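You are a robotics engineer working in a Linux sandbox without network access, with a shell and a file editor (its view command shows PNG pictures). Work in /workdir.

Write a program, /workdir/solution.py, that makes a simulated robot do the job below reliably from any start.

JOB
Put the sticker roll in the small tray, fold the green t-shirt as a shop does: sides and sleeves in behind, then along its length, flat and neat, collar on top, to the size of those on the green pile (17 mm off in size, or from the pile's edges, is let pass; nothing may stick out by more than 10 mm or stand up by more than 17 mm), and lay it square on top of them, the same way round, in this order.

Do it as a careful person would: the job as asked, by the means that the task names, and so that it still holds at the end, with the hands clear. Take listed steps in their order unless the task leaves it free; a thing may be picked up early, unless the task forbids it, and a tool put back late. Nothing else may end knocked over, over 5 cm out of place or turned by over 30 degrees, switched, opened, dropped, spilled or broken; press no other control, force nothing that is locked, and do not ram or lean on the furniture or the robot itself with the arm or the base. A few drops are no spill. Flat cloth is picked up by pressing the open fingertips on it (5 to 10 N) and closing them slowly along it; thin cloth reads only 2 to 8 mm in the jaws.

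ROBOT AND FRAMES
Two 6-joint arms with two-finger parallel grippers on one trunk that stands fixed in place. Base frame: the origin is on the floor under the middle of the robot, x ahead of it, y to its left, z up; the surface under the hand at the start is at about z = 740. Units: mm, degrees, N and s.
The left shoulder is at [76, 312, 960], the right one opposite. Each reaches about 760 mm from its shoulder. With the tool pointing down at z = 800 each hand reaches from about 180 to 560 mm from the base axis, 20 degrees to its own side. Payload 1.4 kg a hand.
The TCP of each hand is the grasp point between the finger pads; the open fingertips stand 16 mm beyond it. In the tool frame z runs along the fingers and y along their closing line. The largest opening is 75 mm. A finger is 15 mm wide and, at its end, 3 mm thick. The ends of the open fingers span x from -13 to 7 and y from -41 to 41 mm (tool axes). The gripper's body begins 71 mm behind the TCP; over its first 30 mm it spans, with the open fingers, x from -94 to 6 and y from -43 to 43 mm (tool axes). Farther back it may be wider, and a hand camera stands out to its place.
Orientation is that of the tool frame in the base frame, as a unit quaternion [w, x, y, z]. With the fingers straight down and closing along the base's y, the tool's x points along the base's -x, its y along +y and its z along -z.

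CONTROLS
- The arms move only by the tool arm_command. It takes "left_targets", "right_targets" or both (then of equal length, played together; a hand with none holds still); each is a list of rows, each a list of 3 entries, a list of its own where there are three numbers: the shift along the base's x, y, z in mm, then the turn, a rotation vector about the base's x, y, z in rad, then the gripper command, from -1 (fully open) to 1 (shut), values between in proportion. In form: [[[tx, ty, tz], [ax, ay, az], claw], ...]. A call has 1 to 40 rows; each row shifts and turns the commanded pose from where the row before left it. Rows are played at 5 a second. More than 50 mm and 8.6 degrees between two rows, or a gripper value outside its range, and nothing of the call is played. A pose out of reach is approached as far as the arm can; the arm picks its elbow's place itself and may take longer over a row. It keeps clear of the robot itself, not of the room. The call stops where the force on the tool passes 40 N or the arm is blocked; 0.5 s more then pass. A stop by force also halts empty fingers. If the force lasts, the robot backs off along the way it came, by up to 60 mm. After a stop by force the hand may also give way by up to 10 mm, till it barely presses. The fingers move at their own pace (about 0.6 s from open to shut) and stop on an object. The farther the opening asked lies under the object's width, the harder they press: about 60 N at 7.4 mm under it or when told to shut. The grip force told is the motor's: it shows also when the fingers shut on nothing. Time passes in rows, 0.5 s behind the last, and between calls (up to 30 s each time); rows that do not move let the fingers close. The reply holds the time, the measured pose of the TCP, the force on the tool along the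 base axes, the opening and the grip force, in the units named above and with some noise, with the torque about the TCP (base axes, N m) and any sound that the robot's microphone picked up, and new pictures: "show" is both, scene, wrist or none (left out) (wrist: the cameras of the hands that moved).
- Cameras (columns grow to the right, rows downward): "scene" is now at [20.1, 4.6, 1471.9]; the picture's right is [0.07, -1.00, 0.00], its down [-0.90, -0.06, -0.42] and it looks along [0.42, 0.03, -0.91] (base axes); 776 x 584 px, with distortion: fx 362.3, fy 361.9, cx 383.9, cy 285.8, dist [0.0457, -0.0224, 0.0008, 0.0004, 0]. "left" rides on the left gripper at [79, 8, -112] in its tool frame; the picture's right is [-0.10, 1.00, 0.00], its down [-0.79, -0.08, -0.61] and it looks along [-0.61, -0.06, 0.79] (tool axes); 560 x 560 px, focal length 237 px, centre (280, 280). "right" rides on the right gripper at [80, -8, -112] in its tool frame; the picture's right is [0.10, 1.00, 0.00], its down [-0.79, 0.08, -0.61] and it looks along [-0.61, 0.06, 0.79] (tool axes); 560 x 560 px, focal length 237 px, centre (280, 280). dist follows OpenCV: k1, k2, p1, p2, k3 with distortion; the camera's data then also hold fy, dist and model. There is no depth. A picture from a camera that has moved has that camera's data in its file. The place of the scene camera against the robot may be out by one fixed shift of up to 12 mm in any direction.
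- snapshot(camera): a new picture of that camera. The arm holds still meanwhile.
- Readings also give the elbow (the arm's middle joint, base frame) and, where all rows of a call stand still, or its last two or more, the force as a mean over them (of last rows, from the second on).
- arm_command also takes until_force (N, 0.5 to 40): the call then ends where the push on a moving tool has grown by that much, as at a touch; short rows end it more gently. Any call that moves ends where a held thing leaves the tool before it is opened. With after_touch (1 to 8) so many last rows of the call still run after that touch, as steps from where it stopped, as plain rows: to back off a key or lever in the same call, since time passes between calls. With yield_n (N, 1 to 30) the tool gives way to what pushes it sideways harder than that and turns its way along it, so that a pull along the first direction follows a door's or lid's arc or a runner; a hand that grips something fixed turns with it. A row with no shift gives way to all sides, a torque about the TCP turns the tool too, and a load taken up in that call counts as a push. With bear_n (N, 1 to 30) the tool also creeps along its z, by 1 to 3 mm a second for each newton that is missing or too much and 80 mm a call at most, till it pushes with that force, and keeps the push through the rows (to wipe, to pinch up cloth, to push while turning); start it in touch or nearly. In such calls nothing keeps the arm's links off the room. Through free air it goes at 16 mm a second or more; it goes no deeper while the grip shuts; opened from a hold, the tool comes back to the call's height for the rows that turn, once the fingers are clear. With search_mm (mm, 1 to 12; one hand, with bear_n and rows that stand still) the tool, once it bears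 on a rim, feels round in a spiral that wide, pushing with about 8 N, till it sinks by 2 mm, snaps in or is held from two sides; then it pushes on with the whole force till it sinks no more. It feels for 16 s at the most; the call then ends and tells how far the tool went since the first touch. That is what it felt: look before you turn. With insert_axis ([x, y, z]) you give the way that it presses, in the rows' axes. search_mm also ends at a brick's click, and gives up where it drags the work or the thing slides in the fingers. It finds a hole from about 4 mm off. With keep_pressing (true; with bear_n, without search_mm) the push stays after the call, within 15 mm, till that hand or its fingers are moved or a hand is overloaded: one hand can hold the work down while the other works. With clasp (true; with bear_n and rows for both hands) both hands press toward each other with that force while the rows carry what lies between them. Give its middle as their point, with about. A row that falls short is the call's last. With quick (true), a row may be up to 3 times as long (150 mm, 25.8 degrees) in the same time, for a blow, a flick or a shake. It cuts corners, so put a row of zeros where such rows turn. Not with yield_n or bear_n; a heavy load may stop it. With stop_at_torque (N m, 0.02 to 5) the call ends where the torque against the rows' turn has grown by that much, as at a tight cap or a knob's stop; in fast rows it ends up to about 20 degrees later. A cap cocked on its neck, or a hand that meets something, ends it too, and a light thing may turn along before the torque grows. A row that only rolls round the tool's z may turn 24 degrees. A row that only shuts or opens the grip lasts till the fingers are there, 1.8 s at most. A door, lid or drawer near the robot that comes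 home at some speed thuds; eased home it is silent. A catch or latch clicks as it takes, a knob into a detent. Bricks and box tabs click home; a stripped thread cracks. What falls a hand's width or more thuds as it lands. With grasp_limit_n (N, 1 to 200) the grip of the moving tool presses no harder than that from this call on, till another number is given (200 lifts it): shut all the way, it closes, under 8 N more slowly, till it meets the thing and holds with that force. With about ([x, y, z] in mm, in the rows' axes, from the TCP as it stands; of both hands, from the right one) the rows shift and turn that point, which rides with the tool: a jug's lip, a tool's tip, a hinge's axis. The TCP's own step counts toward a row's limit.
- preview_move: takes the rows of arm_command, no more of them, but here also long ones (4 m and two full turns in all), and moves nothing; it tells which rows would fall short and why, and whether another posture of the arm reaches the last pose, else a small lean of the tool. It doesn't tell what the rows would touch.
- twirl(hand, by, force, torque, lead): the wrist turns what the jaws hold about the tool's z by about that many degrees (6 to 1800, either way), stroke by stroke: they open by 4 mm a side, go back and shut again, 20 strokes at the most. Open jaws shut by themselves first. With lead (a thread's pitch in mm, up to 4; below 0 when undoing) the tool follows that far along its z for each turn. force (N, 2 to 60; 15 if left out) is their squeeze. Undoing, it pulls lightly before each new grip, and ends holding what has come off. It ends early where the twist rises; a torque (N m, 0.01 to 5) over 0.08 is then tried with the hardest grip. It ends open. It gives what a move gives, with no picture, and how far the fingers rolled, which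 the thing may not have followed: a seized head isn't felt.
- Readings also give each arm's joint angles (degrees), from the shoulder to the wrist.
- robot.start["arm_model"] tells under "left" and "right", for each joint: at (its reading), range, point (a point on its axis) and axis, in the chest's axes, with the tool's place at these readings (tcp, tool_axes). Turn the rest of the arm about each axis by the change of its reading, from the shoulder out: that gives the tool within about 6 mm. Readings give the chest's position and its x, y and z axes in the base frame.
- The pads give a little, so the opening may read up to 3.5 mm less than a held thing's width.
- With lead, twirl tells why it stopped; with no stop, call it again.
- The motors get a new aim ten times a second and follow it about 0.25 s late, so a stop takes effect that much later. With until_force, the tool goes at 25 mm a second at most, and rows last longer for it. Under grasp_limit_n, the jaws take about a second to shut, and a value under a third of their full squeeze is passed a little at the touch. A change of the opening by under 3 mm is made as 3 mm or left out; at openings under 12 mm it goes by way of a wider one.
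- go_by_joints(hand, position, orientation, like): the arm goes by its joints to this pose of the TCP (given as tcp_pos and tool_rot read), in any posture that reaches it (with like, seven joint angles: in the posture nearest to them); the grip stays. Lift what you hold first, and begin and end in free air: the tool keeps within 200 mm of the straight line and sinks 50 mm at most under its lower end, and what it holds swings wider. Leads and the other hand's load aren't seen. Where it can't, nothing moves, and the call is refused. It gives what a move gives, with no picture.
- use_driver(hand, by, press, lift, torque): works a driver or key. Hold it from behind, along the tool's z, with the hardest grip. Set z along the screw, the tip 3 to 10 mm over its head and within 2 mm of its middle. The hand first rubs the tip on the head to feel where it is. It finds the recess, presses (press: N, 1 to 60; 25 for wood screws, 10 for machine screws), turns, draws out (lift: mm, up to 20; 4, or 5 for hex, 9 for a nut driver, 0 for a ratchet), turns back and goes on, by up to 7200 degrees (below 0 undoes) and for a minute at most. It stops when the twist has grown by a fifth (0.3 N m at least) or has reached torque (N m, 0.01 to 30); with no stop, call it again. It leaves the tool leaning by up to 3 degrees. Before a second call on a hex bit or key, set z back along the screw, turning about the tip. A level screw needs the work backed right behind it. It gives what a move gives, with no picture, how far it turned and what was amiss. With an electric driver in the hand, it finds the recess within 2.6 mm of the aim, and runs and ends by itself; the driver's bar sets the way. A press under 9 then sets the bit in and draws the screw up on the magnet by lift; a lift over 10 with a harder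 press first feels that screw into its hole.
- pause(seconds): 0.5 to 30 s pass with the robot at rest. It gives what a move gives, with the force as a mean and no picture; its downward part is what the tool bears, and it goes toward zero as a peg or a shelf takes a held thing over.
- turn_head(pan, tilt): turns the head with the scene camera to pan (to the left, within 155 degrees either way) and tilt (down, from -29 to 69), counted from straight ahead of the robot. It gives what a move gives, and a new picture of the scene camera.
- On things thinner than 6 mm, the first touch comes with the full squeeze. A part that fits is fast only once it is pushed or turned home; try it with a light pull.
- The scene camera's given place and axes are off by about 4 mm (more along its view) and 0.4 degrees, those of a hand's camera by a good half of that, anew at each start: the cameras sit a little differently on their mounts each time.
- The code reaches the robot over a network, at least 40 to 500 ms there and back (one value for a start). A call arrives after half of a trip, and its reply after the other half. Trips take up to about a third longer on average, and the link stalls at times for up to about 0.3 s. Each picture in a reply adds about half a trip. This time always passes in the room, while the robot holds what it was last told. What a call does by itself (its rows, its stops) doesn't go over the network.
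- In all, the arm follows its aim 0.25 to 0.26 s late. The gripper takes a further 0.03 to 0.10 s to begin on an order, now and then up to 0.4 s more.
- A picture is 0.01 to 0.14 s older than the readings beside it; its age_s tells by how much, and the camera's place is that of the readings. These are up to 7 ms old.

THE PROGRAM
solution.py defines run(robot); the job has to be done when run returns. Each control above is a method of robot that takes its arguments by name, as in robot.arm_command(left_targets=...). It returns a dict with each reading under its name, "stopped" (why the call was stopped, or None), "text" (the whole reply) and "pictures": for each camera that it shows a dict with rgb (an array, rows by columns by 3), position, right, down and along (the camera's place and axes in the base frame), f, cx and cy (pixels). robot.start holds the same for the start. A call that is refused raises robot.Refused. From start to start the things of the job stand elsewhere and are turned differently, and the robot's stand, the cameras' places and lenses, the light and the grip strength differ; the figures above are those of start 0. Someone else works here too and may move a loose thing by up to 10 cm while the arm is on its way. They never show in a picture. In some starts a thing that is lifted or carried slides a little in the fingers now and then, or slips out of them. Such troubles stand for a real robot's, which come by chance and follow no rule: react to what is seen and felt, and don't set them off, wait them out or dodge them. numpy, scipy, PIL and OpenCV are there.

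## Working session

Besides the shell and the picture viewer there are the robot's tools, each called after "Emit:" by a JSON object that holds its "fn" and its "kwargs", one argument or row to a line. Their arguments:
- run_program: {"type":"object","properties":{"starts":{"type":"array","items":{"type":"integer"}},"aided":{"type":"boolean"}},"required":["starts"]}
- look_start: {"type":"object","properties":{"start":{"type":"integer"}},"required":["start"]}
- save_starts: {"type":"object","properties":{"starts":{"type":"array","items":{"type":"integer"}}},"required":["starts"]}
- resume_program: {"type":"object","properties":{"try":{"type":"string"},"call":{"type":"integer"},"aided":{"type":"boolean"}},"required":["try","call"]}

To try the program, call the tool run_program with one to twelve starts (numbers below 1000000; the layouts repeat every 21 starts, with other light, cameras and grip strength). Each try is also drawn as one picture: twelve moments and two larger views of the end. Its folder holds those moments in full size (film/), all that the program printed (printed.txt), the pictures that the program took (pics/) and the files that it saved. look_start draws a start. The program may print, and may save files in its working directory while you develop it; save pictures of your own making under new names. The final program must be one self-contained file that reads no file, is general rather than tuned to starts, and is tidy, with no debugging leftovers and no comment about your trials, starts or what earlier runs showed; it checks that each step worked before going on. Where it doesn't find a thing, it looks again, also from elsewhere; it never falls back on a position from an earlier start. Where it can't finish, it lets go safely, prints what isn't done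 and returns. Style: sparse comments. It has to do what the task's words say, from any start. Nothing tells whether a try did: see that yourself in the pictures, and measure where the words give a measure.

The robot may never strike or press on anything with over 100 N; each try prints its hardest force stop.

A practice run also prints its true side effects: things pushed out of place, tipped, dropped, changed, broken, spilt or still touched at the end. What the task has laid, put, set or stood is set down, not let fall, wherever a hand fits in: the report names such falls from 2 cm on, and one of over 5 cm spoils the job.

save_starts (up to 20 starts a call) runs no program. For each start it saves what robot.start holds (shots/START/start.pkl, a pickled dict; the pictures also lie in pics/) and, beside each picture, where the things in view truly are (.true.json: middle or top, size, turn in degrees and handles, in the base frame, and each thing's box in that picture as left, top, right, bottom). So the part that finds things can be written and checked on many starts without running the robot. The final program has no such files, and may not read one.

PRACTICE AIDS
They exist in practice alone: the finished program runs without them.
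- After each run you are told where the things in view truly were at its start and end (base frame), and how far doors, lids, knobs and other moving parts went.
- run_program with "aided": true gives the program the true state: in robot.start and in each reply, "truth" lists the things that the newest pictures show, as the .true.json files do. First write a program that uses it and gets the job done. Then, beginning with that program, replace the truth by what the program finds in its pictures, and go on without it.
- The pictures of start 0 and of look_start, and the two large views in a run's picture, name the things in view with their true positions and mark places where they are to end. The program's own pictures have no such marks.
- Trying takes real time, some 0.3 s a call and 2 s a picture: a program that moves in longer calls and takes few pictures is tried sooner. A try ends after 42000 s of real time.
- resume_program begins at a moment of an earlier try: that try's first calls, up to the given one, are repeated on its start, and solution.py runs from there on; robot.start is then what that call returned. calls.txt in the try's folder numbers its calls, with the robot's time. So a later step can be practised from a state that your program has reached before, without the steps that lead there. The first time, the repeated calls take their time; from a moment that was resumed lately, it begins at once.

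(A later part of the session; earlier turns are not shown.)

Emit:
{"fn": "resume_program", "kwargs": {
  "try": "064_start221",
  "call": 248,
  "aided": true
}}

```text
start 221: the program ran to its end; ended at 361 s after 50 calls; force stops 0; side effects: prize pile was pushed out of place; picture: runs/065_start221/film.png
truly, at the start (base frame, mm): sticker roll middle [457.0, 261.0, 754.0], turned -150.0 degrees; green t-shirt middle [438.0, -67.0, 742.0], its own corners (two of the hem, then the upper outer ends) [[587.0, 177.0, 742.0], [255.0, 152.0, 742.0], [195.0, -200.0, 743.0], [698.0, -162.0, 743.0]], the middle of its top edge [453.0, -269.0, 742.0], 100% lying open; folded green t-shirt middle [423.0, -410.0, 771.0], turned -95.0 degrees; folded green t-shirt middle [421.0, -412.0, 750.0], turned -98.0 degrees
truly, at the end (base frame, mm): sticker roll middle [643.0, -404.0, 758.0], turned 132.0 degrees; prize dish top [637.0, -403.0, 744.0], turned 180.0 degrees; green t-shirt middle [406.0, -262.0, 794.0], its own corners (two of the hem, then the upper outer ends) [[493.0, -240.0, 793.0], [489.0, -291.0, 792.0], [467.0, -217.0, 800.0], [449.0, -311.0, 795.0]], the middle of its top edge [514.0, -262.0, 783.0], 26% lying open; folded green t-shirt middle [421.0, -263.0, 771.0], turned -94.0 degrees; folded green t-shirt middle [423.0, -264.0, 750.0], turned -94.0 degrees
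{'name': 'green t-shirt', 'centre': [412.0, -260.0, 794.0], 'corners': [[508.0, -357.0, 792.0], [518.0, -175.0, 794.0], [331.0, -170.0, 794.0], [316.0, -346.0, 783.0]], 'top_z': 813.0, 'own_corners': [[494.0, -239.0, 792.0], [491.0, -290.0, 791.0], [472.0, -213.0, 799.0], [458.0, -307.0, 795.0]], 'lies_open': 0.27, 'neck': [521.0, -259.0, 783.0]} {'name': 'folded green t-shirt', 'centre': [421.0, -263.0, 771.0], 'size': [189.0, 229.0, 21.0], 'yaw': -94.0, 'tilt': 0, 'foot_top_z': [761.0, 782.0]}
start top 813.0 [[-99, -90], [-96, 86], [93, -88], [91, 95]] own [[71, 29, 792.0], [72, -22, 791.0], [47, 53, 799.0], [40, -41, 795.0]] neck [99, 11] seen [-10, -5, -4, 1]
pat top 812.0 [[-101, -90], [-97, 86], [94, -89], [90, 93]] own [[71, 28, 792.0], [71, -22, 791.0], [47, 52, 799.0], [40, -42, 795.0]] neck [99, 12] seen [-11, -6, -3, -2]
stroke top 811.0 [[-110, -86], [-100, 87], [80, -98], [84, 90]] own [[70, 28, 793.0], [70, -23, 792.0], [43, 49, 800.0], [31, -46, 795.0]] neck [93, 7] seen [-5, -12, 2, -2]
```

```bash
cd /workdir; cp /tmp/solution_v17.py solution.py; cmp solution.py runs/064_start222/solution.py && cmp solution.py runs/063_start199/solution.py && echo "identical to the file of runs 063 and 064"; python3 -m py_compile solution.py && echo compiles; grep -nE "dbg|TAG|truth|open\(|imwrite|pickle" solution.py; grep -nE "^(import|from) " solution.py; stat -c %y runs/065_start221/solution.py
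```

```text
identical to the file of runs 063 and 064
compiles
2:import math
3:import re
5:import cv2
6:import numpy as np
7:from scipy import ndimage as ndi
8:from scipy.optimize import least_squares
9:from scipy.spatial.transform import Rotation
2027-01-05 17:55:27.151301787 +0000
```

```bash
cd /workdir; grep -v "^Done" runs/06[34]_start*/printed.txt
```

```text
runs/063_start202/printed.txt:Not done in full: the shirt lies on the pile, but seems 19 mm off its size or edges.
runs/063_start207/printed.txt:Stopped: the shirt and the pile do not both show. Not done: putting the roll in the tray, folding the sides in, folding the shirt onto the pile, smoothing it, leaving the pile in its place, the last check.
```

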